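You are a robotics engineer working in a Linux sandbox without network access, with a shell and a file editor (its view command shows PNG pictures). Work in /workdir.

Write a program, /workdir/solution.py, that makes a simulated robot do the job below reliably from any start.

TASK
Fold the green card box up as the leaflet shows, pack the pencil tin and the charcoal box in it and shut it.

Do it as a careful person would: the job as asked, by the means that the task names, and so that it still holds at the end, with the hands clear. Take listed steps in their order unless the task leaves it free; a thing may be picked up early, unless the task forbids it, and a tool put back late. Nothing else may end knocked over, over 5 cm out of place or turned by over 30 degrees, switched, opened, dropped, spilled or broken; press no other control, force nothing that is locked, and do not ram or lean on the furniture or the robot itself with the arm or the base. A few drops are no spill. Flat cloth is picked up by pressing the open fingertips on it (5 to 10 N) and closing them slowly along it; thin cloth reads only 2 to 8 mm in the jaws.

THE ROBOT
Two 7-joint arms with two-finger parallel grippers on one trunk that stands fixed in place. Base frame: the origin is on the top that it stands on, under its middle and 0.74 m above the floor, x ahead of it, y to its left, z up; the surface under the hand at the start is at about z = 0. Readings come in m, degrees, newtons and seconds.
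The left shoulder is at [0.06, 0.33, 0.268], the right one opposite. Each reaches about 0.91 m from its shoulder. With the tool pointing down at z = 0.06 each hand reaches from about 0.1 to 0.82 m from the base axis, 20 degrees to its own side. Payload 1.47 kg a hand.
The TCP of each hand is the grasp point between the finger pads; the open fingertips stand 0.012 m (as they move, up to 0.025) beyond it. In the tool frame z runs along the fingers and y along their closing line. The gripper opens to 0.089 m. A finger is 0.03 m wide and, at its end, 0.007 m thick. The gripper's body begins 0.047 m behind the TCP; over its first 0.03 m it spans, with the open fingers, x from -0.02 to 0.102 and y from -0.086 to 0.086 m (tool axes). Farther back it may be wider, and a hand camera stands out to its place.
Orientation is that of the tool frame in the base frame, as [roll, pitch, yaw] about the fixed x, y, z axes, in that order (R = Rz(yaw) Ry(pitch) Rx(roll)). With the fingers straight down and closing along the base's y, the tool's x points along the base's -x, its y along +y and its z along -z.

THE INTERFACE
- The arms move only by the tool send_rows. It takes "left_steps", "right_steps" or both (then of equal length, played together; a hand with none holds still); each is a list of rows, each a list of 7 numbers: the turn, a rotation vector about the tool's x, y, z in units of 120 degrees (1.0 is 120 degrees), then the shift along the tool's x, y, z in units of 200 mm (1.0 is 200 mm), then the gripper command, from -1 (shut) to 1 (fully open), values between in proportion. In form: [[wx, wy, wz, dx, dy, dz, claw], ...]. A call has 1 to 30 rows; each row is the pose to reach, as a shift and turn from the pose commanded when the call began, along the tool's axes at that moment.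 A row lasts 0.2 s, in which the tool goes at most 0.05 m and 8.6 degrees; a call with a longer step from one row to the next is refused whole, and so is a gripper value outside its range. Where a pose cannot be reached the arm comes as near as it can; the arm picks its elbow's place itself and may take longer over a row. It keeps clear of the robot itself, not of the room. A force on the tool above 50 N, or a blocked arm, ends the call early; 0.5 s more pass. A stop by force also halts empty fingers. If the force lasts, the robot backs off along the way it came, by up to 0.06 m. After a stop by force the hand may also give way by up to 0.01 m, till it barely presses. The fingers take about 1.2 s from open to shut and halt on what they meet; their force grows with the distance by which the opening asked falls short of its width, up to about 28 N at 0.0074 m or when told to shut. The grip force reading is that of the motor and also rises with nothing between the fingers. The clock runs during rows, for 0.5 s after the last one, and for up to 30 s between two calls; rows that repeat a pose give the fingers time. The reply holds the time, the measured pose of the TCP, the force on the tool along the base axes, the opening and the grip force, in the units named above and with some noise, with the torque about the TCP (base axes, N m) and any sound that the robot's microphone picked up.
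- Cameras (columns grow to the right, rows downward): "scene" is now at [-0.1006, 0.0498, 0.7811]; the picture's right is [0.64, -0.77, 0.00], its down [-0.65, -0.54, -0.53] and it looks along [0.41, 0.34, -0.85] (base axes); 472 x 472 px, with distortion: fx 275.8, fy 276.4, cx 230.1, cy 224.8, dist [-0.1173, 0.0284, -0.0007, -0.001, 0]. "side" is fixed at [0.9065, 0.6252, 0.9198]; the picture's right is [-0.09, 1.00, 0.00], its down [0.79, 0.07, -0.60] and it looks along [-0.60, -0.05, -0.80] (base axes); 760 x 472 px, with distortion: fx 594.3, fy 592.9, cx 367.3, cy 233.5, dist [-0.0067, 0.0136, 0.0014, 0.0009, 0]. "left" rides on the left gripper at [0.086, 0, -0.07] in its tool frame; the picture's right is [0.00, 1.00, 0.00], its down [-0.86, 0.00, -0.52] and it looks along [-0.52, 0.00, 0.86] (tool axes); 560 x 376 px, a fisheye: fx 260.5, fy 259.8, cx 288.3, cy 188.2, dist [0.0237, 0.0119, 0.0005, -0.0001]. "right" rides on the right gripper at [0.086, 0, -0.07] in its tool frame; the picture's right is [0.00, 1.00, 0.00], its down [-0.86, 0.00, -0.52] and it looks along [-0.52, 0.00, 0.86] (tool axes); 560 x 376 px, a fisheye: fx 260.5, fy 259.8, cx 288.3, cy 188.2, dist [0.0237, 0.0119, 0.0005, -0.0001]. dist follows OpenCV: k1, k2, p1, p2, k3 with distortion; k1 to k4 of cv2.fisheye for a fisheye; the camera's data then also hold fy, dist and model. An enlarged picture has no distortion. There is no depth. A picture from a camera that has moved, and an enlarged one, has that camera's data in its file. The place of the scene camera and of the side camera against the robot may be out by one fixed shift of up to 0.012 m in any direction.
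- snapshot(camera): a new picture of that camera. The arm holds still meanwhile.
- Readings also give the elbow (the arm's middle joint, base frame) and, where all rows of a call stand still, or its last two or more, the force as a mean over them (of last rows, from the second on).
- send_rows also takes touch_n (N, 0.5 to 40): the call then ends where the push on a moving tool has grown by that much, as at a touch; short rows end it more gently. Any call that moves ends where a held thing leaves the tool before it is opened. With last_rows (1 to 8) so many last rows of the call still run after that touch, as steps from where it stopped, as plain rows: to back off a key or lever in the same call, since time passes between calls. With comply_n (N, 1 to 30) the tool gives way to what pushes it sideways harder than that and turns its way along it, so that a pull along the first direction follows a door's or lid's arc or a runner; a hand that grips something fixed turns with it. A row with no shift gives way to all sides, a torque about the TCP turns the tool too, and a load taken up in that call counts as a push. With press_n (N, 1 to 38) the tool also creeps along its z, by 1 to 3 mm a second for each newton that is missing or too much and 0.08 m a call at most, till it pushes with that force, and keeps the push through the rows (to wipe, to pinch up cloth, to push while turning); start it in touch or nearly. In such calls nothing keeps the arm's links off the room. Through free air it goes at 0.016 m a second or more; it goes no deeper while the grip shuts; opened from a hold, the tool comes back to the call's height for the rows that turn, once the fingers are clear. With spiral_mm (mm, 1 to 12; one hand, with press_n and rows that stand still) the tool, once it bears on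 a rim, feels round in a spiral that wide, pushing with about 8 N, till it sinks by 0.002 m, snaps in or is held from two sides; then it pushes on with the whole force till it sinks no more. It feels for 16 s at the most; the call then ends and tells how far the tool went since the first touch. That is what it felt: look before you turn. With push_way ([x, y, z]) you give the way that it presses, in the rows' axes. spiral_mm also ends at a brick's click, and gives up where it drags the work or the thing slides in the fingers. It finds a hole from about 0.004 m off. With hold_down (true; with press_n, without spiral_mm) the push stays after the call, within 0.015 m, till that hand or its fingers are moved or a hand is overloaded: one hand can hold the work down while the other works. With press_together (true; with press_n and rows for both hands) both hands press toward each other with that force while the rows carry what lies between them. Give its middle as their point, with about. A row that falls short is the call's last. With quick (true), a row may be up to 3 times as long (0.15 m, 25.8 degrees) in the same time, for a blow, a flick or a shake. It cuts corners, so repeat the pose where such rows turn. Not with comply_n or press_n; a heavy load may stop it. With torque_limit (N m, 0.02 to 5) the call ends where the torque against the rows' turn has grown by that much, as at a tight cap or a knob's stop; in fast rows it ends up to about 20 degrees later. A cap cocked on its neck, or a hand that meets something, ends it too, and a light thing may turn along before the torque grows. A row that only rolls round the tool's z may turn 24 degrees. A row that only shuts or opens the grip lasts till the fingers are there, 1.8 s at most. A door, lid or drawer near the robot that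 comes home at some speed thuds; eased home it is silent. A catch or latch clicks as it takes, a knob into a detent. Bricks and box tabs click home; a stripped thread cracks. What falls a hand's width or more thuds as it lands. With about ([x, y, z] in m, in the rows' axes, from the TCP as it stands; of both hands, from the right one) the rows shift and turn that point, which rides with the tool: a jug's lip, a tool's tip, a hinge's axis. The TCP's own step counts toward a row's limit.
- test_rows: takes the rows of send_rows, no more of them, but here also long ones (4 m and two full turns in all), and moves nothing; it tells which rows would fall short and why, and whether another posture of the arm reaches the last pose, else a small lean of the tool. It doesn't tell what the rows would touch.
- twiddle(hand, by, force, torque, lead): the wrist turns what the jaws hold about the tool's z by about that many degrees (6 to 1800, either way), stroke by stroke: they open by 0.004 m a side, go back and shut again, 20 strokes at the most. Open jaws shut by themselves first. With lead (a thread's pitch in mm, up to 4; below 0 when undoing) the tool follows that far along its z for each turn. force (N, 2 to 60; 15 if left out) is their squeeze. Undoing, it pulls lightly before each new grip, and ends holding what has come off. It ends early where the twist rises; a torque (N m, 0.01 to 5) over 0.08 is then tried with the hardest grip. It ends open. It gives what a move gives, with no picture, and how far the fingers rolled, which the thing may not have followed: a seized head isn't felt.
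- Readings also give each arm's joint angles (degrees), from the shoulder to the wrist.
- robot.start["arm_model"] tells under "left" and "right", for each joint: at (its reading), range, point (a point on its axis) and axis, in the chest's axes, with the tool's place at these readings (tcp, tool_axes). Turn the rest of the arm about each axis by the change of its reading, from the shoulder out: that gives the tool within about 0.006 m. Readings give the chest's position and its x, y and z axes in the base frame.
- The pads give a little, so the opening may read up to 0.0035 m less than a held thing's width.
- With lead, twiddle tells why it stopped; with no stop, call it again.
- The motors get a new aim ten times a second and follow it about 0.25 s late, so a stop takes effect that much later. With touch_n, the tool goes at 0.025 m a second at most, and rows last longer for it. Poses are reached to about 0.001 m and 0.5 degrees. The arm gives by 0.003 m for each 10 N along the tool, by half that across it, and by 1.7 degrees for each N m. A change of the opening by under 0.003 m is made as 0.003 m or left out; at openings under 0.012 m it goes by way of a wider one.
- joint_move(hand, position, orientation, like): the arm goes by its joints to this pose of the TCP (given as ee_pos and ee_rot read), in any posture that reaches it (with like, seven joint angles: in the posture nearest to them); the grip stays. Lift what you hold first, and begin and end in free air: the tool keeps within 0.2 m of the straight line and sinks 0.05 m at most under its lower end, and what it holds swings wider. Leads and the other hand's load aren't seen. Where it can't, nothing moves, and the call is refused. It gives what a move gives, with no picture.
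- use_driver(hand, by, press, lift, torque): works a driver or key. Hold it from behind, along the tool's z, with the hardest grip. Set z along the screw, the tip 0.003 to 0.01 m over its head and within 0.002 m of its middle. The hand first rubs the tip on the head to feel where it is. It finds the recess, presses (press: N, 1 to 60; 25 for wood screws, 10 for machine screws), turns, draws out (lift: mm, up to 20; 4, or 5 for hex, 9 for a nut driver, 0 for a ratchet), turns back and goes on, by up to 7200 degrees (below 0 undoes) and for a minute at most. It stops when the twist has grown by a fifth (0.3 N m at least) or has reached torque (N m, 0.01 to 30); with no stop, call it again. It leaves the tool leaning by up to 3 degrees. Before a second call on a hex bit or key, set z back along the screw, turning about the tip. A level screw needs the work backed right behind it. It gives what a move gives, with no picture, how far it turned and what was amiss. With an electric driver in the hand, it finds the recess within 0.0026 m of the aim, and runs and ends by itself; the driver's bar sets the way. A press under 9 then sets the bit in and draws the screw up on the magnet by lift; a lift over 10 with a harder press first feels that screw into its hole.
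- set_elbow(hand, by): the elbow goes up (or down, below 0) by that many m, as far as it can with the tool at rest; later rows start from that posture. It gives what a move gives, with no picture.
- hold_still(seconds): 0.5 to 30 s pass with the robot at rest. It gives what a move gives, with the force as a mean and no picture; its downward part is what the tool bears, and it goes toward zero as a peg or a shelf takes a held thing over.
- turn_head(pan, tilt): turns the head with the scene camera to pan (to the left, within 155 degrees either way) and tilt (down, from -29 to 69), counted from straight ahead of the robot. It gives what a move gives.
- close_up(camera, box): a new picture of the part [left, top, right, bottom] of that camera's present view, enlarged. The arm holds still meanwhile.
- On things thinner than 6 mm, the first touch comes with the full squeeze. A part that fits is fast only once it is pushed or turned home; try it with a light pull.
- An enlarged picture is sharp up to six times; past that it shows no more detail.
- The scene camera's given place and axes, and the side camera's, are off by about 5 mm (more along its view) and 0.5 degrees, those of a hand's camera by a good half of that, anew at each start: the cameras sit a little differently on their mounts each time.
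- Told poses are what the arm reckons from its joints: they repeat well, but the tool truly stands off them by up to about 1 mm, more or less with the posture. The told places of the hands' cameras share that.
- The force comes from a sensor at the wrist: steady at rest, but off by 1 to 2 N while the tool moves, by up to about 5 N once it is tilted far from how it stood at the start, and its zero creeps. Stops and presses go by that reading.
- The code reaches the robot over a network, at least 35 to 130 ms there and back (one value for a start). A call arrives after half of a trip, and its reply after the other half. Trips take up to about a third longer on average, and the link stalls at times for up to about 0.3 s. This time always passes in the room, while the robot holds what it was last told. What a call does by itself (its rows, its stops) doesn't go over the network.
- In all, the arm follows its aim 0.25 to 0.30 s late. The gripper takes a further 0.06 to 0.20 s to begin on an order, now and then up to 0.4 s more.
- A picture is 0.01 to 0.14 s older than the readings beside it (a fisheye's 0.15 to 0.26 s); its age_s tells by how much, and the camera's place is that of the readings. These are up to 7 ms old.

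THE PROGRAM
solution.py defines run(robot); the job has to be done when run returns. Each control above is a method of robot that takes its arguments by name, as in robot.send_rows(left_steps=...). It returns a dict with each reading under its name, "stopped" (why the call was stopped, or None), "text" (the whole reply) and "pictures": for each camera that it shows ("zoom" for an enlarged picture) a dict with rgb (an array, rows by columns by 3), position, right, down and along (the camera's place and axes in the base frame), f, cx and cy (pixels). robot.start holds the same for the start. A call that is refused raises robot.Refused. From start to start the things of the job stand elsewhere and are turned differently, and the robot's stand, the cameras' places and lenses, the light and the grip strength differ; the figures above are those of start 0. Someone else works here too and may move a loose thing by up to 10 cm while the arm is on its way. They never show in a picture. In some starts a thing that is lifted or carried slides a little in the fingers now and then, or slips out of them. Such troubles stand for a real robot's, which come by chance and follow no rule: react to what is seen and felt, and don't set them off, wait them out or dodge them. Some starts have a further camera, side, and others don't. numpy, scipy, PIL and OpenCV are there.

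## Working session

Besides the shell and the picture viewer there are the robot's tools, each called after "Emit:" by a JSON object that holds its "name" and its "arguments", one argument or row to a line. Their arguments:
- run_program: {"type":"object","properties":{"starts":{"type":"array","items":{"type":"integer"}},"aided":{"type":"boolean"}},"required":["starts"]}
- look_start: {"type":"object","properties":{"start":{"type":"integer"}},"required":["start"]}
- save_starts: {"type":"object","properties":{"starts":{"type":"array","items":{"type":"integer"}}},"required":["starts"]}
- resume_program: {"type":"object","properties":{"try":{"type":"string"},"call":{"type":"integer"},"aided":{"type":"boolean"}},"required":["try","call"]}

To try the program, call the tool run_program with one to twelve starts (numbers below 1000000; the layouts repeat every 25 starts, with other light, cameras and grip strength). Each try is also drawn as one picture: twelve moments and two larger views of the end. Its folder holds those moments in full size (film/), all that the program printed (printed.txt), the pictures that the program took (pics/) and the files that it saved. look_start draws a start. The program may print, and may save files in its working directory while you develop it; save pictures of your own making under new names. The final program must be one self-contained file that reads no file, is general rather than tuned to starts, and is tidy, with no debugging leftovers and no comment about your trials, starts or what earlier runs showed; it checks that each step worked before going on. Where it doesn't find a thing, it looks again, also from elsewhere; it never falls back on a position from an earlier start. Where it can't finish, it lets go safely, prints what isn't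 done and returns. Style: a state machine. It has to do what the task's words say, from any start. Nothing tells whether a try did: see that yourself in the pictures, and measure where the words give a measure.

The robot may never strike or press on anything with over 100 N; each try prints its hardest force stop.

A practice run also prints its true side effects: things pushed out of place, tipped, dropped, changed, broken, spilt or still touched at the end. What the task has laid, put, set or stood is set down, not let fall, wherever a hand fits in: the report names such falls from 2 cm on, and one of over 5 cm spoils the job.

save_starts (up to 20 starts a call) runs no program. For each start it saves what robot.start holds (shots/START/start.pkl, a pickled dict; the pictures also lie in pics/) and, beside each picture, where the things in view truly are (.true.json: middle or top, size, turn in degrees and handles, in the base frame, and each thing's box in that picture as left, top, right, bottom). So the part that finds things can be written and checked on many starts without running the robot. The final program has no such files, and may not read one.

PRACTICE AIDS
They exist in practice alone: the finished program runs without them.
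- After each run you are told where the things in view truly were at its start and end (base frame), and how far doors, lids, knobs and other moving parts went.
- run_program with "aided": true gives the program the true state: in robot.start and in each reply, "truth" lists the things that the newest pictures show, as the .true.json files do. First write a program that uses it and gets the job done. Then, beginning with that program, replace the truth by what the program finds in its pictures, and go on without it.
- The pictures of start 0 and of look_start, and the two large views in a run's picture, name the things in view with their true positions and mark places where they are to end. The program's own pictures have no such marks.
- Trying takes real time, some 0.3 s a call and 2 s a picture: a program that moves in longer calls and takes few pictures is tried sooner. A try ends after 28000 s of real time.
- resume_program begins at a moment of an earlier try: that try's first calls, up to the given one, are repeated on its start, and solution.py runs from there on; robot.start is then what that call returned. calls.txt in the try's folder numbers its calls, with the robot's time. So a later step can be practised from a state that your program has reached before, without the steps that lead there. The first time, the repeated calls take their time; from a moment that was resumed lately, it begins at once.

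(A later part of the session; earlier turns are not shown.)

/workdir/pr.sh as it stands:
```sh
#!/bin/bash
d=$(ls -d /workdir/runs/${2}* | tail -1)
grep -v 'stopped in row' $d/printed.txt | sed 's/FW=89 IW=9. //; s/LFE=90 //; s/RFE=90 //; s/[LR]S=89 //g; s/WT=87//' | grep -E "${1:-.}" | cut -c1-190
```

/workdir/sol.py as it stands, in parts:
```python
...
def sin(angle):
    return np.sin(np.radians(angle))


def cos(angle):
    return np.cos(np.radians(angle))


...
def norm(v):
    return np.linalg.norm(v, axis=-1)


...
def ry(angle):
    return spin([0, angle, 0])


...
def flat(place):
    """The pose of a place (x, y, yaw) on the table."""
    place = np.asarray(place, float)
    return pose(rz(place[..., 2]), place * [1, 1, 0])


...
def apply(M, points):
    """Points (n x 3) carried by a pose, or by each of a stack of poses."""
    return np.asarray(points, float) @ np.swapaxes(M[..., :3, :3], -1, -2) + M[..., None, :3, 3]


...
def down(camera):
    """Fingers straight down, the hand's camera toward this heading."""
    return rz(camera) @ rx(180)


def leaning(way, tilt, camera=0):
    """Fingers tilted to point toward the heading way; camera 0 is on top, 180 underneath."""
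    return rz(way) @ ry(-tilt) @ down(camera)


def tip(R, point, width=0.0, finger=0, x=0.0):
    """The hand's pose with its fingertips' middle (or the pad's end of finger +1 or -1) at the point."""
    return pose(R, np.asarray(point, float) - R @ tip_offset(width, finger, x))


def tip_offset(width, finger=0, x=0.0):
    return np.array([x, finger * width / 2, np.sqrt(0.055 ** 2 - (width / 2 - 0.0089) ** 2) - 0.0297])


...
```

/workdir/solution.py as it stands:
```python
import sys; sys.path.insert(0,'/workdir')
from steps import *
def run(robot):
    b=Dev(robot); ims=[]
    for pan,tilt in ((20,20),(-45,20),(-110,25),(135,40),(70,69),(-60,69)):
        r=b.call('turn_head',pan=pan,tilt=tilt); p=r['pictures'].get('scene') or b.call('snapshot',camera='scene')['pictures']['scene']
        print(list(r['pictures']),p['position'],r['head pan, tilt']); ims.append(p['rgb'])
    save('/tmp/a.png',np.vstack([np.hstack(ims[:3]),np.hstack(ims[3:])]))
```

View /tmp/a.png

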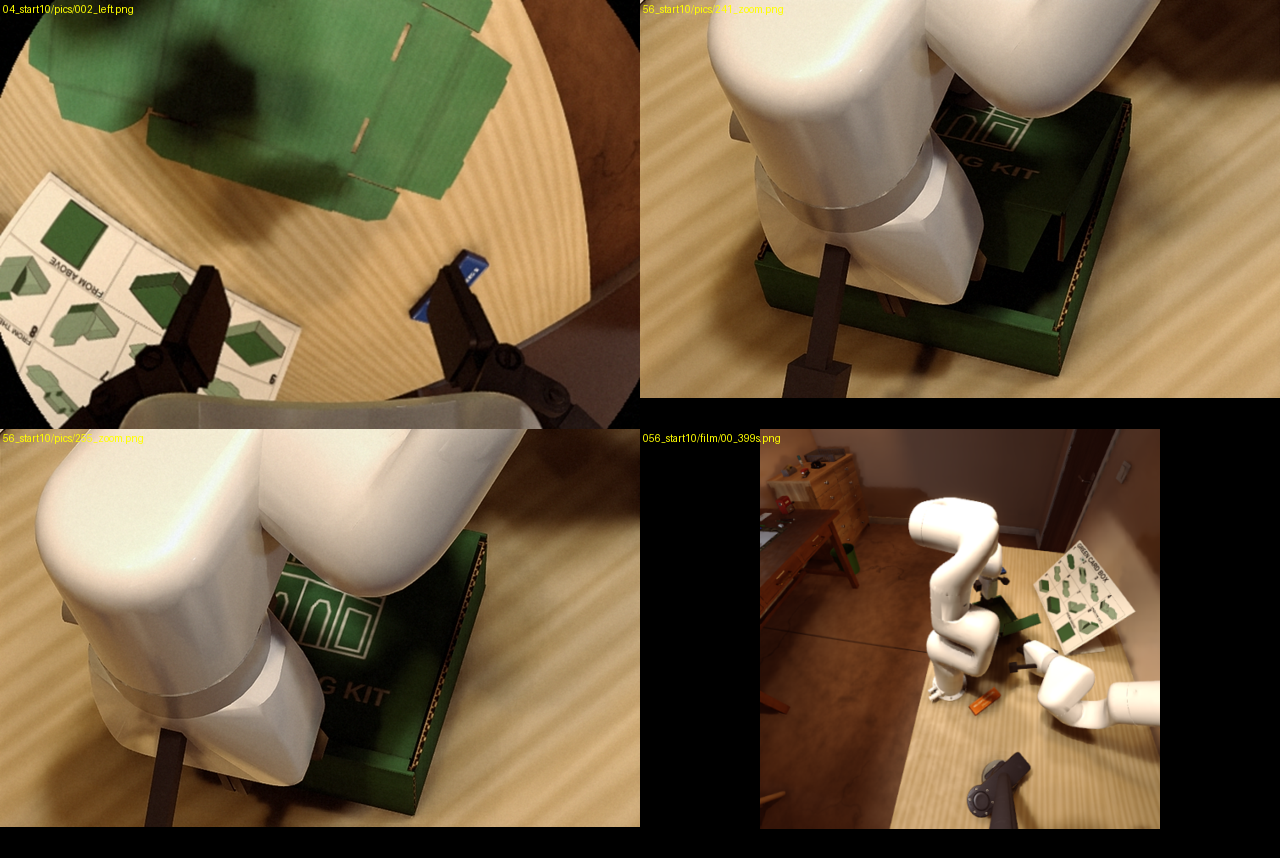

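```bash
cd /workdir && cat > hh.py <<'EOF'
from sol import *
def boxes(w):
    b=[(-.03,.037,-.05,.05,-.153,-.047),(.037,.105,-.021,.021,-.1,-.06),(.03,.08,-.01,.01,-.13,-.09),(-.055,-.03,-.03,.03,-.12,-.08),(-.037,.037,-.037,.037,-.29,-.153)]
    e=tip_offset(w)[2]
    for s in(1,-1):
        b+=[(-.015,.015,*sorted((s*w/2,s*(w/2+.012))),e-.05,e),(-.02,.02,*sorted((0,s*(.05+.4*w))),-.07,-.035)]
    return np.array(b)
def pts(bx):
    return np.vstack([np.stack(np.meshgrid(*[np.linspace(b[2*i],b[2*i+1],6) for i in range(3)]),-1).reshape(-1,3) for b in bx])
def d1(P,bx): return norm(np.maximum(np.maximum(bx[:,0::2]-P[:,None],P[:,None]-bx[:,1::2]),0)).min()
def dist(A,wa,B,wb):
    M=np.linalg.inv(A)@B
    return min(d1(apply(M,pts(boxes(wb))),boxes(wa)),d1(apply(np.linalg.inv(M),pts(boxes(wa))),boxes(wb)))
if __name__=='__main__':
  for name,Hb,L,hy,w,sl,goal in(('side',flat((.0865,.02,0)),.0495,.058,.06,.055,150),('wing',flat((.082,.235,0)),.0415,.262,.04,.05,160)):
    for cam in(-90,90):
      R=ry(4.5)@down(cam); f=1 if R[0,1]>0 else -1
      poses=[Hb@tip(R,p,w,f) for p in[(L+.012,0,0),(L+.012,0,.08),(L-.011,0,0),(.02,0,.03),(0,0,.035),(-.01,-sl*.6,.035),(.036*cos(goal),-sl,.036*sin(goal)),(.012,-sl,.08)]]
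      print(name,cam,[(h,round(1000*min(dist(tip(leaning(h,47),(0,hy,.003),0,x=-.015),0,P,w) for P in poses))) for h in range(-130,20,10)])
EOF
python3 hh.py
```

```text
side -90 [(-130, 0), (-120, 0), (-110, 0), (-100, 0), (-90, 0), (-80, 0), (-70, 0), (-60, 0), (-50, 0), (-40, 0), (-30, 0), (-20, 0), (-10, 0), (0, 0), (10, 0)]
side 90 [(-130, 0), (-120, 0), (-110, 0), (-100, 0), (-90, 0), (-80, 0), (-70, 0), (-60, 0), (-50, 0), (-40, 0), (-30, 0), (-20, 0), (-10, 0), (0, 0), (10, 0)]
wing -90 [(-130, 0), (-120, 0), (-110, 0), (-100, 0), (-90, 0), (-80, 0), (-70, 0), (-60, 0), (-50, 0), (-40, 0), (-30, 0), (-20, 0), (-10, 0), (0, 0), (10, 0)]
wing 90 [(-130, 0), (-120, 0), (-110, 0), (-100, 0), (-90, 0), (-80, 0), (-70, 0), (-60, 0), (-50, 0), (-40, 0), (-30, 0), (-20, 0), (-10, 0), (0, 0), (10, 0)]
```

```bash
cd /workdir && sed -i 's/(.037,.105,-.021,.021,-.1,-.06),(.03,.08,-.01,.01,-.13,-.09)/*CAM/; s/^def boxes/import sys\nCAM=[(.072,.102,-.015,.015,-.095,-.062),(.03,.08,-.006,.006,-.12,-.09)][:int(sys.argv[1])]\ndef boxes/' hh.py && sed -i 's/print(name,cam,\[(h,round(1000\*min(dist(tip(leaning(h,47),(0,hy,.003),0,x=-.015),0,P,w) for P in poses))) for h in range(-130,20,10)\])/[print(name,cam,h,[round(1000*dist(tip(leaning(h,47),(0,hy,.003),0,x=-.015),0,P,w)) for P in poses]) for h in range(-120,0,20) if cam<0]/' hh.py && python3 hh.py 0; echo; python3 hh.py 2
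```

```text
side -90 -120 [8, 28, 0, 8, 9, 34, 41, 69]
side -90 -100 [26, 39, 16, 20, 13, 37, 55, 84]
side -90 -80 [44, 57, 32, 23, 15, 39, 56, 86]
side -90 -60 [47, 75, 34, 21, 16, 36, 54, 86]
side -90 -40 [48, 83, 36, 24, 15, 34, 44, 84]
side -90 -20 [50, 85, 35, 23, 13, 17, 26, 70]
wing -90 -120 [1, 28, 0, 0, 2, 25, 27, 52]
wing -90 -100 [16, 38, 5, 15, 16, 27, 40, 70]
wing -90 -80 [34, 53, 23, 26, 18, 28, 40, 78]
wing -90 -60 [50, 71, 33, 31, 16, 30, 38, 80]
wing -90 -40 [51, 84, 35, 29, 17, 27, 32, 79]
wing -90 -20 [52, 86, 38, 32, 19, 24, 16, 74]

side -90 -120 [8, 28, 0, 8, 1, 14, 16, 46]
side -90 -100 [26, 36, 16, 12, 1, 12, 19, 46]
side -90 -80 [44, 32, 32, 15, 0, 8, 22, 50]
side -90 -60 [47, 30, 34, 14, 0, 10, 19, 51]
side -90 -40 [48, 33, 35, 15, 1, 13, 16, 47]
side -90 -20 [50, 36, 35, 12, 1, 13, 18, 46]
wing -90 -120 [1, 28, 0, 0, 0, 8, 3, 36]
wing -90 -100 [16, 38, 5, 10, 0, 8, 3, 35]
wing -90 -80 [34, 37, 23, 10, 2, 12, 7, 37]
wing -90 -60 [50, 33, 33, 13, 0, 9, 7, 39]
wing -90 -40 [51, 33, 32, 16, 0, 9, 5, 36]
wing -90 -20 [52, 37, 34, 18, 0, 7, 2, 35]
```

```bash
cd /workdir && for r in 028 040 041 045 047 048 049 050 053 056 058 059; do d=$(ls -d runs/${r}_*|head -1); echo "== $d"; tail -n +3 $d/solution.py | cut -c1-260; done
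```

```text
== runs/028_start10
def run(robot):
    b=Dev(robot); h='left'
    B=b.B()
    b.go(h,B@T(down(-90),[0,-0.15,0.2])); b.chk(h)
    hold(b,'right',B,0,0.05,-100,35)
    B=b.B()
    fold(b,h,B@T(Rz(180),[-0.0865,-0.025,0]),0.0495,140,1,dwell=[5,10,29,30]); b.rep('H','right',B)
    B=b.B()
    fold(b,h,B@T(Rz(0),[0.0865,-0.025,0]),0.0495,140,-1,dwell=20); b.rep('H','right',B)
    zoom(b,B,half=160)
    for sx,TH in ((-1,140),(1,160)): ear(b,h,B,sx,-1,TH,down(-90))
    zoom(b,B,half=160)
== runs/040_start10
def run(robot):
    b=Dev(robot); h='left'; b.sidepic=loadpic('/workdir/shots/10/pics/000_side.png')
    B=b.B()
    hold(b,'right',B,0,0.058,-100,47)
    B=b.B()
    fold(b,h,B,T(Rz(180),[-0.0865,0.02,0]),0.0495,145,1,goal=144,slide=0.055)
    fold(b,h,B,T(Rz(0),[0.0865,0.02,0]),0.0495,145,-1,goal=144,slide=-0.055)
    ear(b,h,B,1,-1,152,down(180)); ear(b,h,B,-1,-1,152,down(180))
    zoom(b,B,half=160); print('CALL',b.n)
    front(b,h,B); print('CALL',b.n); pinch(b,h,B)
== runs/041_start10
def run(robot):
    b=Dev(robot); h='left'; b.sidepic=loadpic('/workdir/shots/10/pics/000_side.png')
    b.holder='right'; b.held=b.meas('right')[:3,3]; B=b.B()
    for sx in (1,-1):
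        ear(b,h,B,sx,-1,152,down(0)); nudge(b,h,B,sx,-0.05,down(0))
    print('CALL',b.n)
    front(b,h,B); print('CALL',b.n); pinch(b,h,B)
== runs/045_start10
def run(robot):
    b=Dev(robot); h='left'; b.sidepic=loadpic('/workdir/shots/10/pics/000_side.png')
    b.holder='right'; b.held=b.meas('right')[:3,3]; B=b.B()
    pinch(b,h,B)
== runs/047_start10
def run(robot):
    b=Dev(robot); h='left'; b.sidepic=loadpic('/workdir/shots/10/pics/000_side.png')
    b.holder='right'; b.held=b.meas('right')[:3,3]; B=b.B()
    pinch(b,h,B); seat(b,h,B); unhold(b); B=b.B()
    G=lambda z,w:(B@tip(down(0),[0,-0.0782,z],0),w)
    b.go(h,G(0.09,0.035),G(0.03,0.035)); b.go(h,G(0.03,0),None); b.rep('grip',h,B)
    B=B@T(p=[0,-0.09,0]); b.go(h,G(0.032,0),G(0.03,0),None,step=0.015); b.go(h,G(0.03,0.035),None,G(0.12,0.035)); B=b.B(); b.rep('moved',h,B)
    hold(b,'right',B,0,0.262,-100,47); B=b.B(); print('CALL',b.n,b.last['left_joint angles'])
    for sx in (1,-1): ear(b,h,B,sx,1,152,down(0))
    zoom(b,B,half=160); print('CALL',b.n)
    fold(b,h,B,T(Rz(0),[0.082,0.235,0]),0.0415,155,-1,w=0.04,goal=150,slide=-0.05)
    fold(b,h,B,T(Rz(180),[-0.082,0.235,0]),0.0415,155,1,w=0.04,goal=150,slide=0.05)
    print('CALL',b.n)
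    zoom(b,B,p=(0,0.15,0.03),half=160)
== runs/048_start10
def run(robot):
    b=Dev(robot); h='left'; b.sidepic=loadpic('/workdir/shots/10/pics/000_side.png')
    b.holder='right'; b.held=b.meas('right')[:3,3]; B=b.B()
    G=lambda z,w:(B@tip(down(0),[0,-0.0782,z],0),w)
    b.go(h,G(0.09,0.035)); b.go(h,G(0.03,0.035));  unhold(b); B=b.B(); b.go(h,G(0.03,0),None); b.rep('grip',h,B)
    B=T(Rz(168),[0.45,0.60,0]); b.go(h,G(0.032,0),G(0.03,0),None,step=0.015); b.go(h,G(0.03,0.035),None,G(0.12,0.035)); B=b.B(); b.rep('moved',h,B)
    hold(b,'right',B,0,0.262,-100,47); B=b.B(); print('CALL',b.n,b.last['left_joint angles'])
    b.go(h,B@tip(down(-90),[0,0.1,0.12],0)); b.chk(h); print(b.last['left_joint angles'])
    fold(b,h,B,T(Rz(0),[0.082,0.235,0]),0.0415,155,-1,w=0.04,goal=150,slide=-0.05)
    b.go(h,B@tip(down(-90),[0.05,0.14,0.1],0),B@tip(down(-90),[-0.11,0.14,0.1],0)); b.chk(h)
    fold(b,h,B,T(Rz(180),[-0.082,0.235,0]),0.0415,155,1,w=0.04,goal=150,slide=0.05)
    print('CALL',b.n)
    zoom(b,B,p=(0,0.15,0.03),half=160)
== runs/049_start10
def run(robot):
    b=Dev(robot); h='left'; b.sidepic=loadpic('/workdir/shots/10/pics/000_side.png')
    b.holder='right'; b.held=b.meas('right')[:3,3]; B=b.B()
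    b.go(h,B@tip(down(-90),[0,0.1,0.12],0)); b.chk(h)
    fold2(b,h,B,T(Rz(0),[0.082,0.235,0]),0.0415,-1,157,slide=-0.05)
    b.go(h,B@tip(down(-90),[0.05,0.14,0.1],0),B@tip(down(-90),[-0.11,0.14,0.1],0)); b.chk(h)
    fold2(b,h,B,T(Rz(180),[-0.082,0.235,0]),0.0415,1,157,slide=0.05)
    print('CALL',b.n)
    b.go(h,B@tip(down(-90),[0,0.0,0.14],0)); unhold(b); B=b.B()
    b.go('right',B@tip(down(-90),[0,0.36,0.14],0)); b.chk('right'); print(b.last['right_joint angles'],b.last['left_joint angles'],'CALL',b.n)
    zoom(b,B,p=(0,0.15,0.03),half=160)
== runs/050_start10
def run(robot):
    b=Dev(robot); h='left'; b.sidepic=loadpic('/workdir/shots/10/pics/000_side.png'); B=b.B()
    b.go(h,B@tip(down(180),[0,0.0,0.14],0),B@tip(down(90),[0,0.0,0.14],0)); b.chk(h)
    b.go('right',B@tip(down(0),[0,0.36,0.14],0)); b.chk('right')
    hold(b,h,B,0,0.18,90,47,high=0.1); B=b.B()
    fold2(b,'right',B,T(Rz(90),[0,0.2837,0]),0.0403,-1,168,w=0.03,tilt2=16)
    unhold(b,0.11); B=b.B(); print('CALL',b.n)
    b.go('right',B@tip(down(0),[0,0.48,0.14],0)); b.chk('right')
    G=lambda z,w:(B@tip(down(180),[0,-0.0782,z],0),w)
    b.go(h,G(0.12,0.035)); b.chk(h); b.go(h,G(0.03,0.035)); b.go(h,G(0.03,0),None); b.rep('grip',h,B)
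    B=T(Rz(165),[0.385,0.465,0]); b.go(h,G(0.07,0),None,step=0.015); b.rep('lifted',h,B)
    R=Rz(-90)@Ry(-45)@down(90); h='right'
    def P(be,rho,lam=None):
        n=np.array([0,sin(be),-cos(be)])*0.008
        return (B@tip(R,np.array([0,0.0815+rho*cos(be),rho*sin(be)])+n,0),0)
    b.go(h,(B@tip(R,[0,0.33,0.1],0),0),B@tip(R,[0,0.33,0.015],0)); b.chk(h); b.go(h,B@tip(R,[0,0.265,0.015],0)); b.rep('under',h,B)
    b.go('left',G(0.03,0),None,step=0.015); b.rep('lowered','left',B)
    for a0,a1 in((15,45),(45,70),(70,90),(90,110)):
        b.go(h,*[P(a,np.interp(a,[15,90],[0.185,0.11])) for a in np.linspace(a0,a1,5)],None,step=0.02); b.rep(f'back {a1}',h,B)
    b.call('hold_still',seconds=8.0); b.rep('dwelt',h,B); zoom(b,B,p=(0,0.05,0.06),half=160); print('CALL',b.n)
    b.go(h,*[P(a,0.13) for a in (90,70,50,40)],None,step=0.02); b.rep('released',h,B); zoom(b,B,p=(0,0.05,0.06),half=160); print('CALL',b.n)
== runs/053_start10
def run(robot):
    b=Dev(robot); h='left'; b.sidepic=loadpic('/workdir/shots/10/pics/000_side.png'); b.w[h]=0
    G=lambda z,w:(B@tip(down(180),[0,-0.0782,z],0),w)
    B=T(Rz(165),[0.385,0.465,0])
    raise_back(b,B); b.go(h,G(0.03,0.035),None,G(0.09,0.035)); B=b.B(); print('CALL',b.n)
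    shut(b,B)
== runs/056_start10
def run(robot):
    b=Dev(robot); h='left'; b.sidepic=loadpic('/workdir/shots/10/pics/000_side.png')
    shut2(b,b.B())
== runs/058_start22
def run(robot):
    b=Dev(robot); h='left'; t0=time.time(); print('wall',int(t0)%10000)
    for k in ('left','right'):
        P=b.cmd[k].copy(); P[2,3]=0.42; b.go(k,P)
    b.call('snapshot',camera='side'); B=b.B(); c=B[:3,3]
    pt=[0,-0.03,0] if c[1]>0 else [-0.11,-0.03,0]
    p=(B@[*pt,1])[:3]; head=np.degrees(np.arctan2(p[1]-0.33,p[0]-0.06))
    u=B[:3,:3]@([0,-1,0] if c[1]>0 else [-0.5,-0.866,0])
    b.call('joint_move',hand=h,position=[p[0],p[1],0.42],orientation=[180,0,head]); b.cmd[h]=b.meas(h)
    sg=1
    for w,R,F,step in ((0,down(head),20,0.005),(0,down(head),10,0.002),(0,down(head),10,0.015),(0,Rz(head)@Ry(-20)@down(0),10,0.005),(0,Rz(head)@Ry(-20)@down(0),10,0.005),(0,Rz(head)@Rx(15)@down(0),10,0.005),(0,Rz(head)@Rx(15)@down(0),10,0.005),(0.06,down(head
        B=b.B(); p=(B@[*pt,1])[:3]
        b.go(h,(tip(R,p+[0,0,0.025],w),w),None); b.chk(h); b.go(h,tip(R,p+[0,0,0.0],w),step=0.004,touch_n=2)
        b.go(h,*[None]*8,press_n=F); c0=b.B(); m0=b.meas(h)
        b.go(h,T(p=u*0.06*sg)@b.cmd[h],None,step=step,press_n=F); Fl=b.F(h); m1=b.meas(h)
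        c1=b.B(); b.go(h,T(p=[0,0,0.02])@b.cmd[h],None); c2=b.B()
        print(w,F,step,'hand',np.round((m1-m0)[:2,3]*1000),'box',np.round((c1-c0)[:2,3]*1000),'lift',np.round((c2-c1)[:2,3]*1000),b.th['green card box']['yaw'],Fl,b.angles(),b.last['stopped'])
        if c[1]>0: sg=-sg
        elif F==20: break
    print('wall',int(time.time())%10000,b.last['time'])
== runs/059_start22
def run(robot):
    b=Dev(robot); h='left'; t0=time.time(); print('wall',int(t0)%10000)
    for k in ('left','right'):
        P=b.cmd[k].copy(); P[2,3]=0.42; b.go(k,P)
    b.call('snapshot',camera='side'); B=b.B(); c=B[:3,3]
    pt=[0,-0.03,0] if c[1]>0 else [-0.11,-0.03,0]
    p=(B@[*pt,1])[:3]; head=np.degrees(np.arctan2(p[1]-0.33,p[0]-0.06))
    u=B[:3,:3]@([0,-1,0] if c[1]>0 else [-0.5,-0.866,0])
    b.call('joint_move',hand=h,position=[p[0],p[1],0.42],orientation=[180,0,head]); b.cmd[h]=b.meas(h)
    sg=1
    for w,R,F,step in ((0,Rz(head)@Ry(-20)@down(0),8,0.005),(0,Rz(head)@Ry(-20)@down(0),8,0.005),(0,Rz(head)@Rx(15)@down(0),8,0.005),(0,Rz(head)@Rx(15)@down(0),8,0.005),(0.06,down(head),8,0.005),(0.06,Rz(head)@Rx(-5)@down(0),6,0.005),(0.02,Rz(head)@Rx(-5)@Ry(5
        B=b.B(); p=(B@[*pt,1])[:3]
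        b.go(h,(tip(R,p+[0,0,0.025],w),w),None); b.chk(h); b.go(h,tip(R,p+[0,0,0.0],w),step=0.004,touch_n=2)
        b.go(h,*[None]*8,press_n=F); c0=b.B(); m0=b.meas(h)
        b.go(h,T(p=u*0.06*sg)@b.cmd[h],None,step=step,press_n=F); Fl=b.F(h); m1=b.meas(h)
        c1=b.B(); b.go(h,T(p=[0,0,0.03])@b.cmd[h],None,None); c2=b.B(); b.cmd[h]=b.meas(h)
        print(w,F,step,'hand',np.round((m1-m0)[:2,3]*1000),'box',np.round((c1-c0)[:2,3]*1000),'lift',np.round((c2-c1)[:2,3]*1000),b.th['green card box']['yaw'],Fl,b.angles(),b.last['stopped'])
        if c[1]>0: sg=-sg
        elif F==20: break
    print('wall',int(time.time())%10000,b.last['time'])
```

```bash
cd /workdir && ./pr.sh . 040 | cut -c1-150 | head -40; echo; ./pr.sh . 041 | cut -c1-150 | head -30; echo; ./pr.sh . 045 | cut -c1-150 | head -40;  echo; ./pr.sh . 047 | cut -c1-150 | head -30
```

```text
3 hold t=16 p=[ 1.3 67.2 29.7] F=[ 0.4  0.7 27.2] w=0.0 g=21.4 O=[0 0 0] box=[368, 472, 1],168.0,0 |   
7 lift z0=0.0009 t=23 p=[11.1  1.  46. ] F=[10.3  0.6  0.4] w=61.6 g=5.1 O=[-2 -1 27] box=[366, 472, 1],168.0,0 | LS=28  
8 set t=24 p=[28.9 -0.  24.4] F=[ 0.  -0.5  0.2] w=59.7 g=0.1 O=[-2 -1 28] box=[366, 472, 1],168.0,0 | LS=8  
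9 up 45 t=28 p=[ 1.1  0.1 54.7] F=[ 6.3 -0.6  1.1] w=60.8 g=2.8 O=[-2 -2 27] box=[365, 472, 1],168.0,0 | LS=51  
10 over 145 t=31 p=[-58.1  56.   51.2] F=[ 2.4 -3.1  7.8] w=60.4 g=2.5 O=[-2  0 27] box=[365, 473, 1],169.0,0 | LBE=-4 LFE=-4 LS=137  
11 more 153 est 141.1 t=32 p=[-59.9  55.8  48. ] F=[ 4.  -3.8  9.6] w=61.2 g=4.1 O=[-2  0 27] box=[365, 473, 1],169.0,0 | LBE=-14 LFE=-14 LS=142  
12 more 158 est 143.8 t=34 p=[-59.5  56.1  45.2] F=[ 5.4 -4.9 11.3] w=61.6 g=4.6 O=[-2  0 27] box=[365, 473, 1],169.0,0 | LBE=-22 LFE=-22 LS=145  
13 dwelt est 145.8 t=42 p=[-60.6  56.1  44.7] F=[ 4.5 -3.3 10.1] w=61.2 g=3.9 O=[-2  1 27] box=[365, 473, 1],169.0,0 | LBE=-28 LFE=-28 LS=147  
14 free t=44 p=[-17.   55.1 103.3] F=[0.1 0.  0. ] w=59.7 g=0.1 O=[-2  1 27] box=[365, 473, 1],169.0,0 | LBE=-13 LFE=-13 LS=87  
18 lift z0=0.0004 t=52 p=[ 9.7  0.8 41.1] F=[11.9 -2.7  0.3] w=61.9 g=6.1 O=[-2  2 27] box=[371, 470, 1],168.0,0 | LBE=-13 LFE=-13 LS=87 RS=21  
19 set t=54 p=[30.8  0.4 24.3] F=[-0.3  0.3 -0.1] w=59.7 g=0.2 O=[-2  2 27] box=[371, 470, 1],168.0,0 | LBE=-13 LFE=-13 LS=87 RS=5  
20 up 45 t=58 p=[ 3.4  0.9 52.4] F=[13.5 -1.6  6.6] w=62.9 g=8.8 O=[-4  3 27] box=[373, 469, 1],168.0,0 | LBE=-13 LFE=-13 LS=87 RS=43  
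21 over 145 t=61 p=[-58.7 -53.3  49.1] F=[5.5 4.3 9. ] w=61.6 g=4.5 O=[-5  1 27] box=[374, 470, 1],168.0,0 | LBE=-13 LFE=-13 LS=87 RBE=-10 RFE=-10 RS=
22 more 153 est 144.0 t=62 p=[-61.1 -53.3  46.3] F=[ 5.7  5.  13.5] w=61.6 g=5.6 O=[-5  1 26] box=[374, 470, 1],168.0,0 | LBE=-13 LFE=-13 LS=87 RBE=-2
23 dwelt est 145.5 t=71 p=[-61.5 -53.6  45.5] F=[ 4.5  4.  11.1] w=61.6 g=4.3 O=[-5  0 26] box=[374, 470, 1],168.0,0 | LBE=-13 LFE=-13 LS=87 RBE=-29 R
24 free t=74 p=[-14.8 -54.6 103.9] F=[0.5 0.2 0.2] w=59.7 g=0.0 O=[-5  1 26] box=[374, 470, 1],168.0,0 | LBE=-13 LFE=-13 LS=87 RBE=-13 RFE=-13 RS=87  
27 ear 90 t=80 p=[ 45.2 -91.   34.4] F=[ 0.4 -0.4  0.3] w=0.0 g=22.1 O=[-4  0 26] box=[374, 470, 1],168.0,0 | LBE=-13 LFE=-13 LS=87 RBE=-13 RFE=93  
29 ear 152 t=88 p=[ 50.9 -52.9  34. ] F=[-0.3 -0.2  0.6] w=0.0 g=22.6 O=[-4  1 26] box=[374, 470, 1],168.0,0 | LBE=-13 LFE=-13 LS=87 RBE=-13 RFE=148 R
30 free t=90 p=[ 56.5 -98.6  99.6] F=[0.1 0.2 0.4] w=0.0 g=22.3 O=[-4  1 26] box=[374, 470, 1],168.0,0 | LBE=-13 LFE=-13 LS=87 RBE=-13 RFE=86 RS=84  
33 ear 90 t=97 p=[-43.8 -90.4  35.5] F=[ 0.6 -1.1  0.5] w=0.0 g=22.4 O=[-4  2 27] box=[373, 470, 1],168.0,0 | LBE=-13 LFE=93 LS=90 RBE=-13 RFE=86 RS=8
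35 ear 152 t=104 p=[-49.5 -52.9  35.1] F=[0.7 0.2 0.3] w=0.0 g=22.4 O=[-4  1 27] box=[373, 470, 1],168.0,0 | LBE=-13 LFE=146 LS=84 RBE=-13 RFE=86 RS=8
36 free t=106 p=[-54.8 -97.8  99.8] F=[0.5 0.1 0. ] w=0.0 g=22.7 O=[-4  1 27] box=[373, 470, 1],168.0,0 | LBE=-13 LFE=85 LS=79 RBE=-13 RFE=86 RS=84  
CALL 37
NOT REACHED left 0.0053 9.5 None [-105.0, 106.5, 115.7, 114.1, -88.6, 119.6, -175.2] [0.4102 0.6452 0.1263] [0.4106 0.6401 0.1246] [-0.3, 0.0, 0.2]

3 ear 90 t=80 p=[ 44.1 -91.5  34.1] F=[ 0.9 -0.3 -0.3] w=0.0 g=22.5 O=[-4  1 26] box=[374, 470, 1],168.0,0 | LBE=-13 LFE=-13 LS=87 RBE=-13 RFE=92 RS=9
5 ear 152 t=88 p=[ 50.4 -53.9  34. ] F=[-0.3 -0.2  0.4] w=0.0 g=22.2 O=[-4  1 26] box=[374, 470, 1],168.0,0 | LBE=-13 LFE=-13 LS=87 RBE=-13 RFE=147 RS
6 back t=89 p=[  62.6 -105.7   33.9] F=[-0.3  0.1  0.2] w=0.0 g=22.7 O=[-4  1 26] box=[374, 470, 1],168.0,0 | LBE=-13 LFE=-13 LS=87 RBE=-13 RFE=86 RS=
7 free t=91 p=[  62.5 -105.7   98.3] F=[-0.2 -0.2  0.1] w=0.0 g=22.2 O=[-4  1 26] box=[374, 470, 1],168.0,0 | LBE=-13 LFE=-13 LS=87 RBE=-13 RFE=86 RS=
9 nudge t=95 p=[101.5 -50.   59.4] F=[ 5.2 -0.1  2.9] w=0.0 g=22.3 O=[-4  1 26] box=[374, 470, 1],168.0,0 | LBE=-13 LFE=-13 LS=87 RBE=-13 RFE=86 RS=92
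10 nudged t=96 p=[124.8 -50.3  99.2] F=[0.2 0.1 0. ] w=0.0 g=22.6 O=[-4  1 27] box=[374, 470, 1],168.0,0 | LBE=-13 LFE=-13 LS=87 RBE=-13 RFE=86 RS=87 
14 ear 90 t=104 p=[-44.7 -91.   34.4] F=[ 0.6 -0.5  0. ] w=0.0 g=22.5 O=[-4  1 26] box=[373, 470, 1],168.0,0 | LBE=-13 LFE=92 LS=88 RBE=-13 RFE=86 RS=
16 ear 152 t=111 p=[-50.4 -53.2  34.6] F=[ 1.  -0.1  0.3] w=0.0 g=22.5 O=[-3  1 27] box=[373, 470, 1],168.0,0 | LBE=-13 LFE=146 LS=84 RBE=-13 RFE=86 R
17 back t=113 p=[ -63.  -105.6   34.3] F=[-0.   0.2 -0.4] w=0.0 g=22.1 O=[-4  0 26] box=[373, 470, 1],168.0,0 | LBE=-13 LFE=85 LS=83 RBE=-13 RFE=86 RS
18 free t=114 p=[ -62.6 -105.4   98.9] F=[-0.1  0.3  0. ] w=0.0 g=22.2 O=[-4  1 26] box=[373, 470, 1],168.0,0 | LBE=-13 LFE=85 LS=83 RBE=-13 RFE=86 RS
20 nudge t=117 p=[-101.8  -49.6   60.2] F=[-3.8  0.7  0. ] w=0.0 g=21.8 O=[-3  1 27] box=[373, 470, 1],168.0,0 | LBE=-13 LFE=85 LS=92 RBE=-13 RFE=86 R
21 nudged t=118 p=[-124.6  -49.3   99.6] F=[ 0.3 -0.3 -0.4] w=0.0 g=22.5 O=[-3  1 27] box=[373, 470, 1],168.0,0 | LBE=-13 LFE=85 LS=87 RBE=-13 RFE=86 
CALL 21
25 lift z0=0.0008 t=125 p=[78.3  0.  48.1] F=[11.8  1.4  2.6] w=42.0 g=6.5 O=[-4 -3 27] box=[372, 469, 1],168.0,0 | IW=11 LBE=-13 LFE=85 LS=87 RBE=-13
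26 lift t=127 p=[68.   0.3 62.5] F=[10.3  2.6  5.9] w=41.6 g=5.4 O=[-4 -3 27] box=[372, 469, 1],168.0,0 | IW=17 LBE=-13 LFE=85 LS=87 RBE=-13 RFE=86 RS
27 set t=128 p=[92.8 -0.3 27.4] F=[0.3 0.1 0.4] w=39.5 g=0.0 O=[-4 -3 28] box=[372, 469, 1],168.0,0 | IW=2 LBE=-13 LFE=85 LS=87 RBE=-13 RFE=86 RS=87 W
28 in t=130 p=[81.5  0.2 31.9] F=[13.   1.9  2.5] w=42.0 g=7.2 O=[-4 -2 28] box=[372, 469, 1],168.0,0 | IW=4 LBE=-13 LFE=85 LS=87 RBE=-13 RFE=86 RS=87
29 up 45 t=133 p=[46.6  0.1 92.1] F=[2.9 1.  0.7] w=40.1 g=1.6 O=[-5 -2 28] box=[372, 469, 1],168.0,0 | FW=28 IW=14 LBE=-13 LFE=85 LS=87 RBE=-13 RFE=8
30 up 90 t=135 p=[-16.1  -1.1  98.7] F=[ 1.5 -0.1  2.4] w=40.1 g=1.1 O=[-4 -2 28] box=[372, 469, 1],168.0,0 | FW=80 IW=9 LBE=-13 LFE=88 LS=86 RBE=-13 
31 top t=137 p=[-33.   -0.8  94.6] F=[4.2 1.1 2.9] w=40.5 g=1.9 O=[-5 -2 28] box=[372, 469, 1],168.0,0 | FW=90 IW=10 LBE=-13 LS=86 RBE=-13 RS=86 WT=27
32 top t=139 p=[-38.7  -0.7  89.2] F=[1.4 1.7 7.7] w=40.1 g=1.4 O=[-4 -2 28] box=[372, 469, 1],168.0,0 | FW=91 IW=13 LBE=-13 LFE=92 LS=86 RBE=-13 RFE=
33 top t=140 p=[-41.6  -0.7  79.6] F=[1.2 1.  7. ] w=40.1 g=0.9 O=[-4 -2 28] box=[372, 469, 1],168.0,0 | FW=91 IW=13 LBE=-13 LFE=94 LS=87 RBE=-13 RFE=
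34 dwelt t=149 p=[-42.2  -0.8  78.7] F=[0.4 1.1 5.7] w=40.1 g=0.7 O=[-4 -2 27] box=[372, 469, 1],168.0,0 | FW=91 IW=12 LBE=-13 LFE=94 LS=88 RBE=-13 RF
35 free t=151 p=[ 63.3   0.5 110.9] F=[-0.2 -0.   0.2] w=39.5 g=0.1 O=[-4 -2 27] box=[372, 469, 1],168.0,0 | FW=44 IW=3 LBE=-13 LFE=85 LS=87 RBE=-13 R
CALL 35
36 ready t=153 p=[89.1 -0.2 85.6] F=[-0.1  0.1 -0.1] w=54.0 g=0.0 O=[-4 -2 27] box=[372, 469, 1],168.0,0 | FW=42 IW=3 LBE=-13 LFE=85 LS=87 RBE=-13 RFE
37 A t=154 p=[54.3 -0.7 83.2] F=[ 0.2 -0.1  0.4] w=54.0 g=0.0 O=[-4 -2 27] box=[372, 469, 1],168.0,0 | FW=59 IW=3 LBE=-13 LFE=86 LS=87 RBE=-13 RFE=86 
38 A t=156 p=[30.  -0.3 80.8] F=[0.5 0.1 0.3] w=54.0 g=0.1 O=[-4 -2 27] box=[372, 469, 1],168.0,0 | FW=73 IW=4 LBE=-13 LFE=88 LS=86 RBE=-13 RFE=88 RS=
39 A t=158 p=[ 9.8 -0.6 73.2] F=[ 0.6 -0.2  0.4] w=54.0 g=0.1 O=[-4 -2 27] box=[372, 469, 1],168.0,0 | FW=85 IW=6 LBE=-13 LFE=89 LS=86 RBE=-13 RFE=89 
40 A t=159 p=[-2.5 -0.3 61.5] F=[2.1 0.8 1.9] w=54.0 g=0.0 O=[-4 -2 27] box=[372, 469, 1],168.0,0 | FW=91 IW=9 LBE=-13 LFE=94 LS=87 RBE=-13 RFE=94 RS=

2 A t=156 p=[-6.8 -1.  61.4] F=[2.  0.3 1.7] w=54.0 g=0.7 O=[-4 -2 27] box=[372, 469, 1],168.0,0 | FW=91 IW=10 LBE=-13 LS=87 RBE=-13 RFE=94 RS=87 WT=6
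4 be t=161 p=[-12.2  -1.2  43.5] F=[ 0.2 -1.6  2.8] w=31.5 g=1.8 O=[-4 -2 27] box=[372, 469, 1],168.0,0 | FW=90 IW=45 LBE=-13 LS=90 RBE=-13 RS=90 WT=9
6 low t=163 p=[-9.5 -1.9 31.1] F=[-2.2  0.4  3.9] w=28.9 g=1.7 O=[-4 -2 27] box=[372, 469, 1],168.0,0 | FW=89 IW=61 LBE=-13 LS=90 RBE=-13 RS=90 WT=97 
7 pinch t=164 p=[-2.5 -0.8 32.6] F=[3.6 0.8 0.2] w=9.1 g=28.7 O=[-2 -2 27] box=[371, 470, 1],168.0,0 | FW=90 IW=109 LBE=-13 LS=90 RBE=-13 RS=90 WT=71 
]
chest position: [-0.0001, -0.0002, 0.268]
chest axes: [[1.0, 0.0, 0.0003], [0.0, 1.0, 0.0004], [-0.0003, -0.0004, 1.0]]
head pan, tilt: [53.8, 51.4]
8 down t=166 p=[-2.3 -0.8 32.6] F=[-3.9  3.1  9.7] w=9.1 g=28.2 O=[-2 -2 27] box=[371, 470, 1],168.0,0 | FW=90 IW=109 LBE=-12 LS=90 RBE=-13 RS=90 WT=7
9 open t=168 p=[-0.7 -0.6 31.7] F=[-0.   0.2  0.3] w=31.9 g=0.2 O=[-2 -2 27] box=[371, 470, 1],168.0,0 | FW=90 IW=102 LBE=-12 LS=90 RBE=-13 RS=90 WT=7
10 free t=169 p=[ -1.8  -0.8 124.5] F=[0.3 0.2 0.5] w=32.5 g=0.1 O=[-2 -2 27] box=[371, 470, 1],168.0,0 | FW=90 IW=101 LBE=-12 LS=90 RBE=-13 RS=90 WT=

   !! 1 send_rows left joints allow a turn about the tool's z of [340.0, -70.0]
   !! 2 send_rows left joints allow a turn about the tool's z of [350.0, -70.0]
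2 A t=156 p=[-6.7 -1.2 61.5] F=[ 2.1 -0.4  1.9] w=54.0 g=0.7 O=[-4 -2 27] box=[372, 469, 1],168.0,0 | FW=91 IW=10 LBE=-13 LS=87 RBE=-13 RFE=94 RS=87 W
   !! 3 send_rows left joints allow a turn about the tool's z of [310.0, -40.0]
   !! 4 send_rows left joints allow a turn about the tool's z of [310.0, -40.0]
4 be t=160 p=[-12.   -1.2  44.1] F=[-0.3 -0.9  4.9] w=31.5 g=2.3 O=[-4 -2 27] box=[372, 469, 1],168.0,0 | FW=89 IW=45 LBE=-13 LS=90 RBE=-13 RS=90 WT=9
   !! 5 send_rows left joints allow a turn about the tool's z of [350.0, -40.0]
5 low t=162 p=[-10.4  -0.1  30.6] F=[-1.9  0.2  3.2] w=27.9 g=1.1 O=[-4 -2 27] box=[372, 469, 1],168.0,0 | FW=89 IW=61 LBE=-13 LS=90 RBE=-13 RS=90 WT=
   !! 6 send_rows left joints allow a turn about the tool's z of [350.0, -40.0]
6 pinch t=164 p=[-2.6  0.6 32.5] F=[6.4 1.5 0.3] w=9.1 g=28.2 O=[-3 -2 27] box=[371, 470, 1],168.0,0 | FW=90 IW=109 LBE=-13 LS=90 RBE=-13 RS=90 WT=71 
]
chest position: [-0.0001, -0.0002, 0.268]
chest axes: [[1.0, 0.0, 0.0003], [0.0, 1.0, 0.0004], [-0.0003, -0.0004, 1.0]]
head pan, tilt: [53.8, 51.4]
   !! 7 send_rows left joints allow a turn about the tool's z of [350.0, -40.0]
7 down t=165 p=[-2.4  0.6 32.5] F=[-1.1  3.8  7.8] w=9.1 g=27.6 O=[-3 -2 27] box=[371, 470, 1],168.0,0 | FW=90 IW=109 LBE=-13 LS=90 RBE=-13 RS=90 WT=7
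   !! 8 send_rows left joints allow a turn about the tool's z of [350.0, -40.0]
8 open t=167 p=[-1.5  0.  31.4] F=[-0.   0.2  0.2] w=31.9 g=0.2 O=[-3 -2 27] box=[371, 470, 1],168.0,0 | FW=90 IW=102 LBE=-12 LS=90 RBE=-13 RS=90 WT=7
   !! 9 send_rows left joints allow a turn about the tool's z of [310.0, -40.0]
9 free t=169 p=[ -2.6   0.7 124.7] F=[-0.4  0.2  0.3] w=32.5 g=0.0 O=[-3 -2 27] box=[371, 470, 1],168.0,0 | FW=90 IW=102 LBE=-12 LS=90 RBE=-13 RS=90 W
   !! 10 close_up 2.92 times; it has an f, cx and cy of its own 
   !! 11 send_rows left joints allow a turn about the tool's z of [310.0, -40.0]
   !! 12 send_rows left joints allow a turn about the tool's z of [310.0, -40.0]
   !! 12 send_rows heard click, click
   !! 13 send_rows left joints allow a turn about the tool's z of [310.0, -40.0]
13 seat t=178 p=[-6.4 -1.4 76.2] F=[-4.4  4.2 17.9] w=0.0 g=21.6 O=[-2 -2 27] box=[371, 470, 1],168.0,0 | LBE=-12 LS=90 RBE=-13 RS=90 WT=88  
['stopped', 'text', 'time', 'chest position', 'chest axes', 'head pan, tilt', 'truth', 'pictures'] time: 178.0
left_ee_pos: [0.3886, 0.5426, 0.0762]
left_ee_rot: [179.7, 0.2, 167.9]
left_ft_force: [-
```

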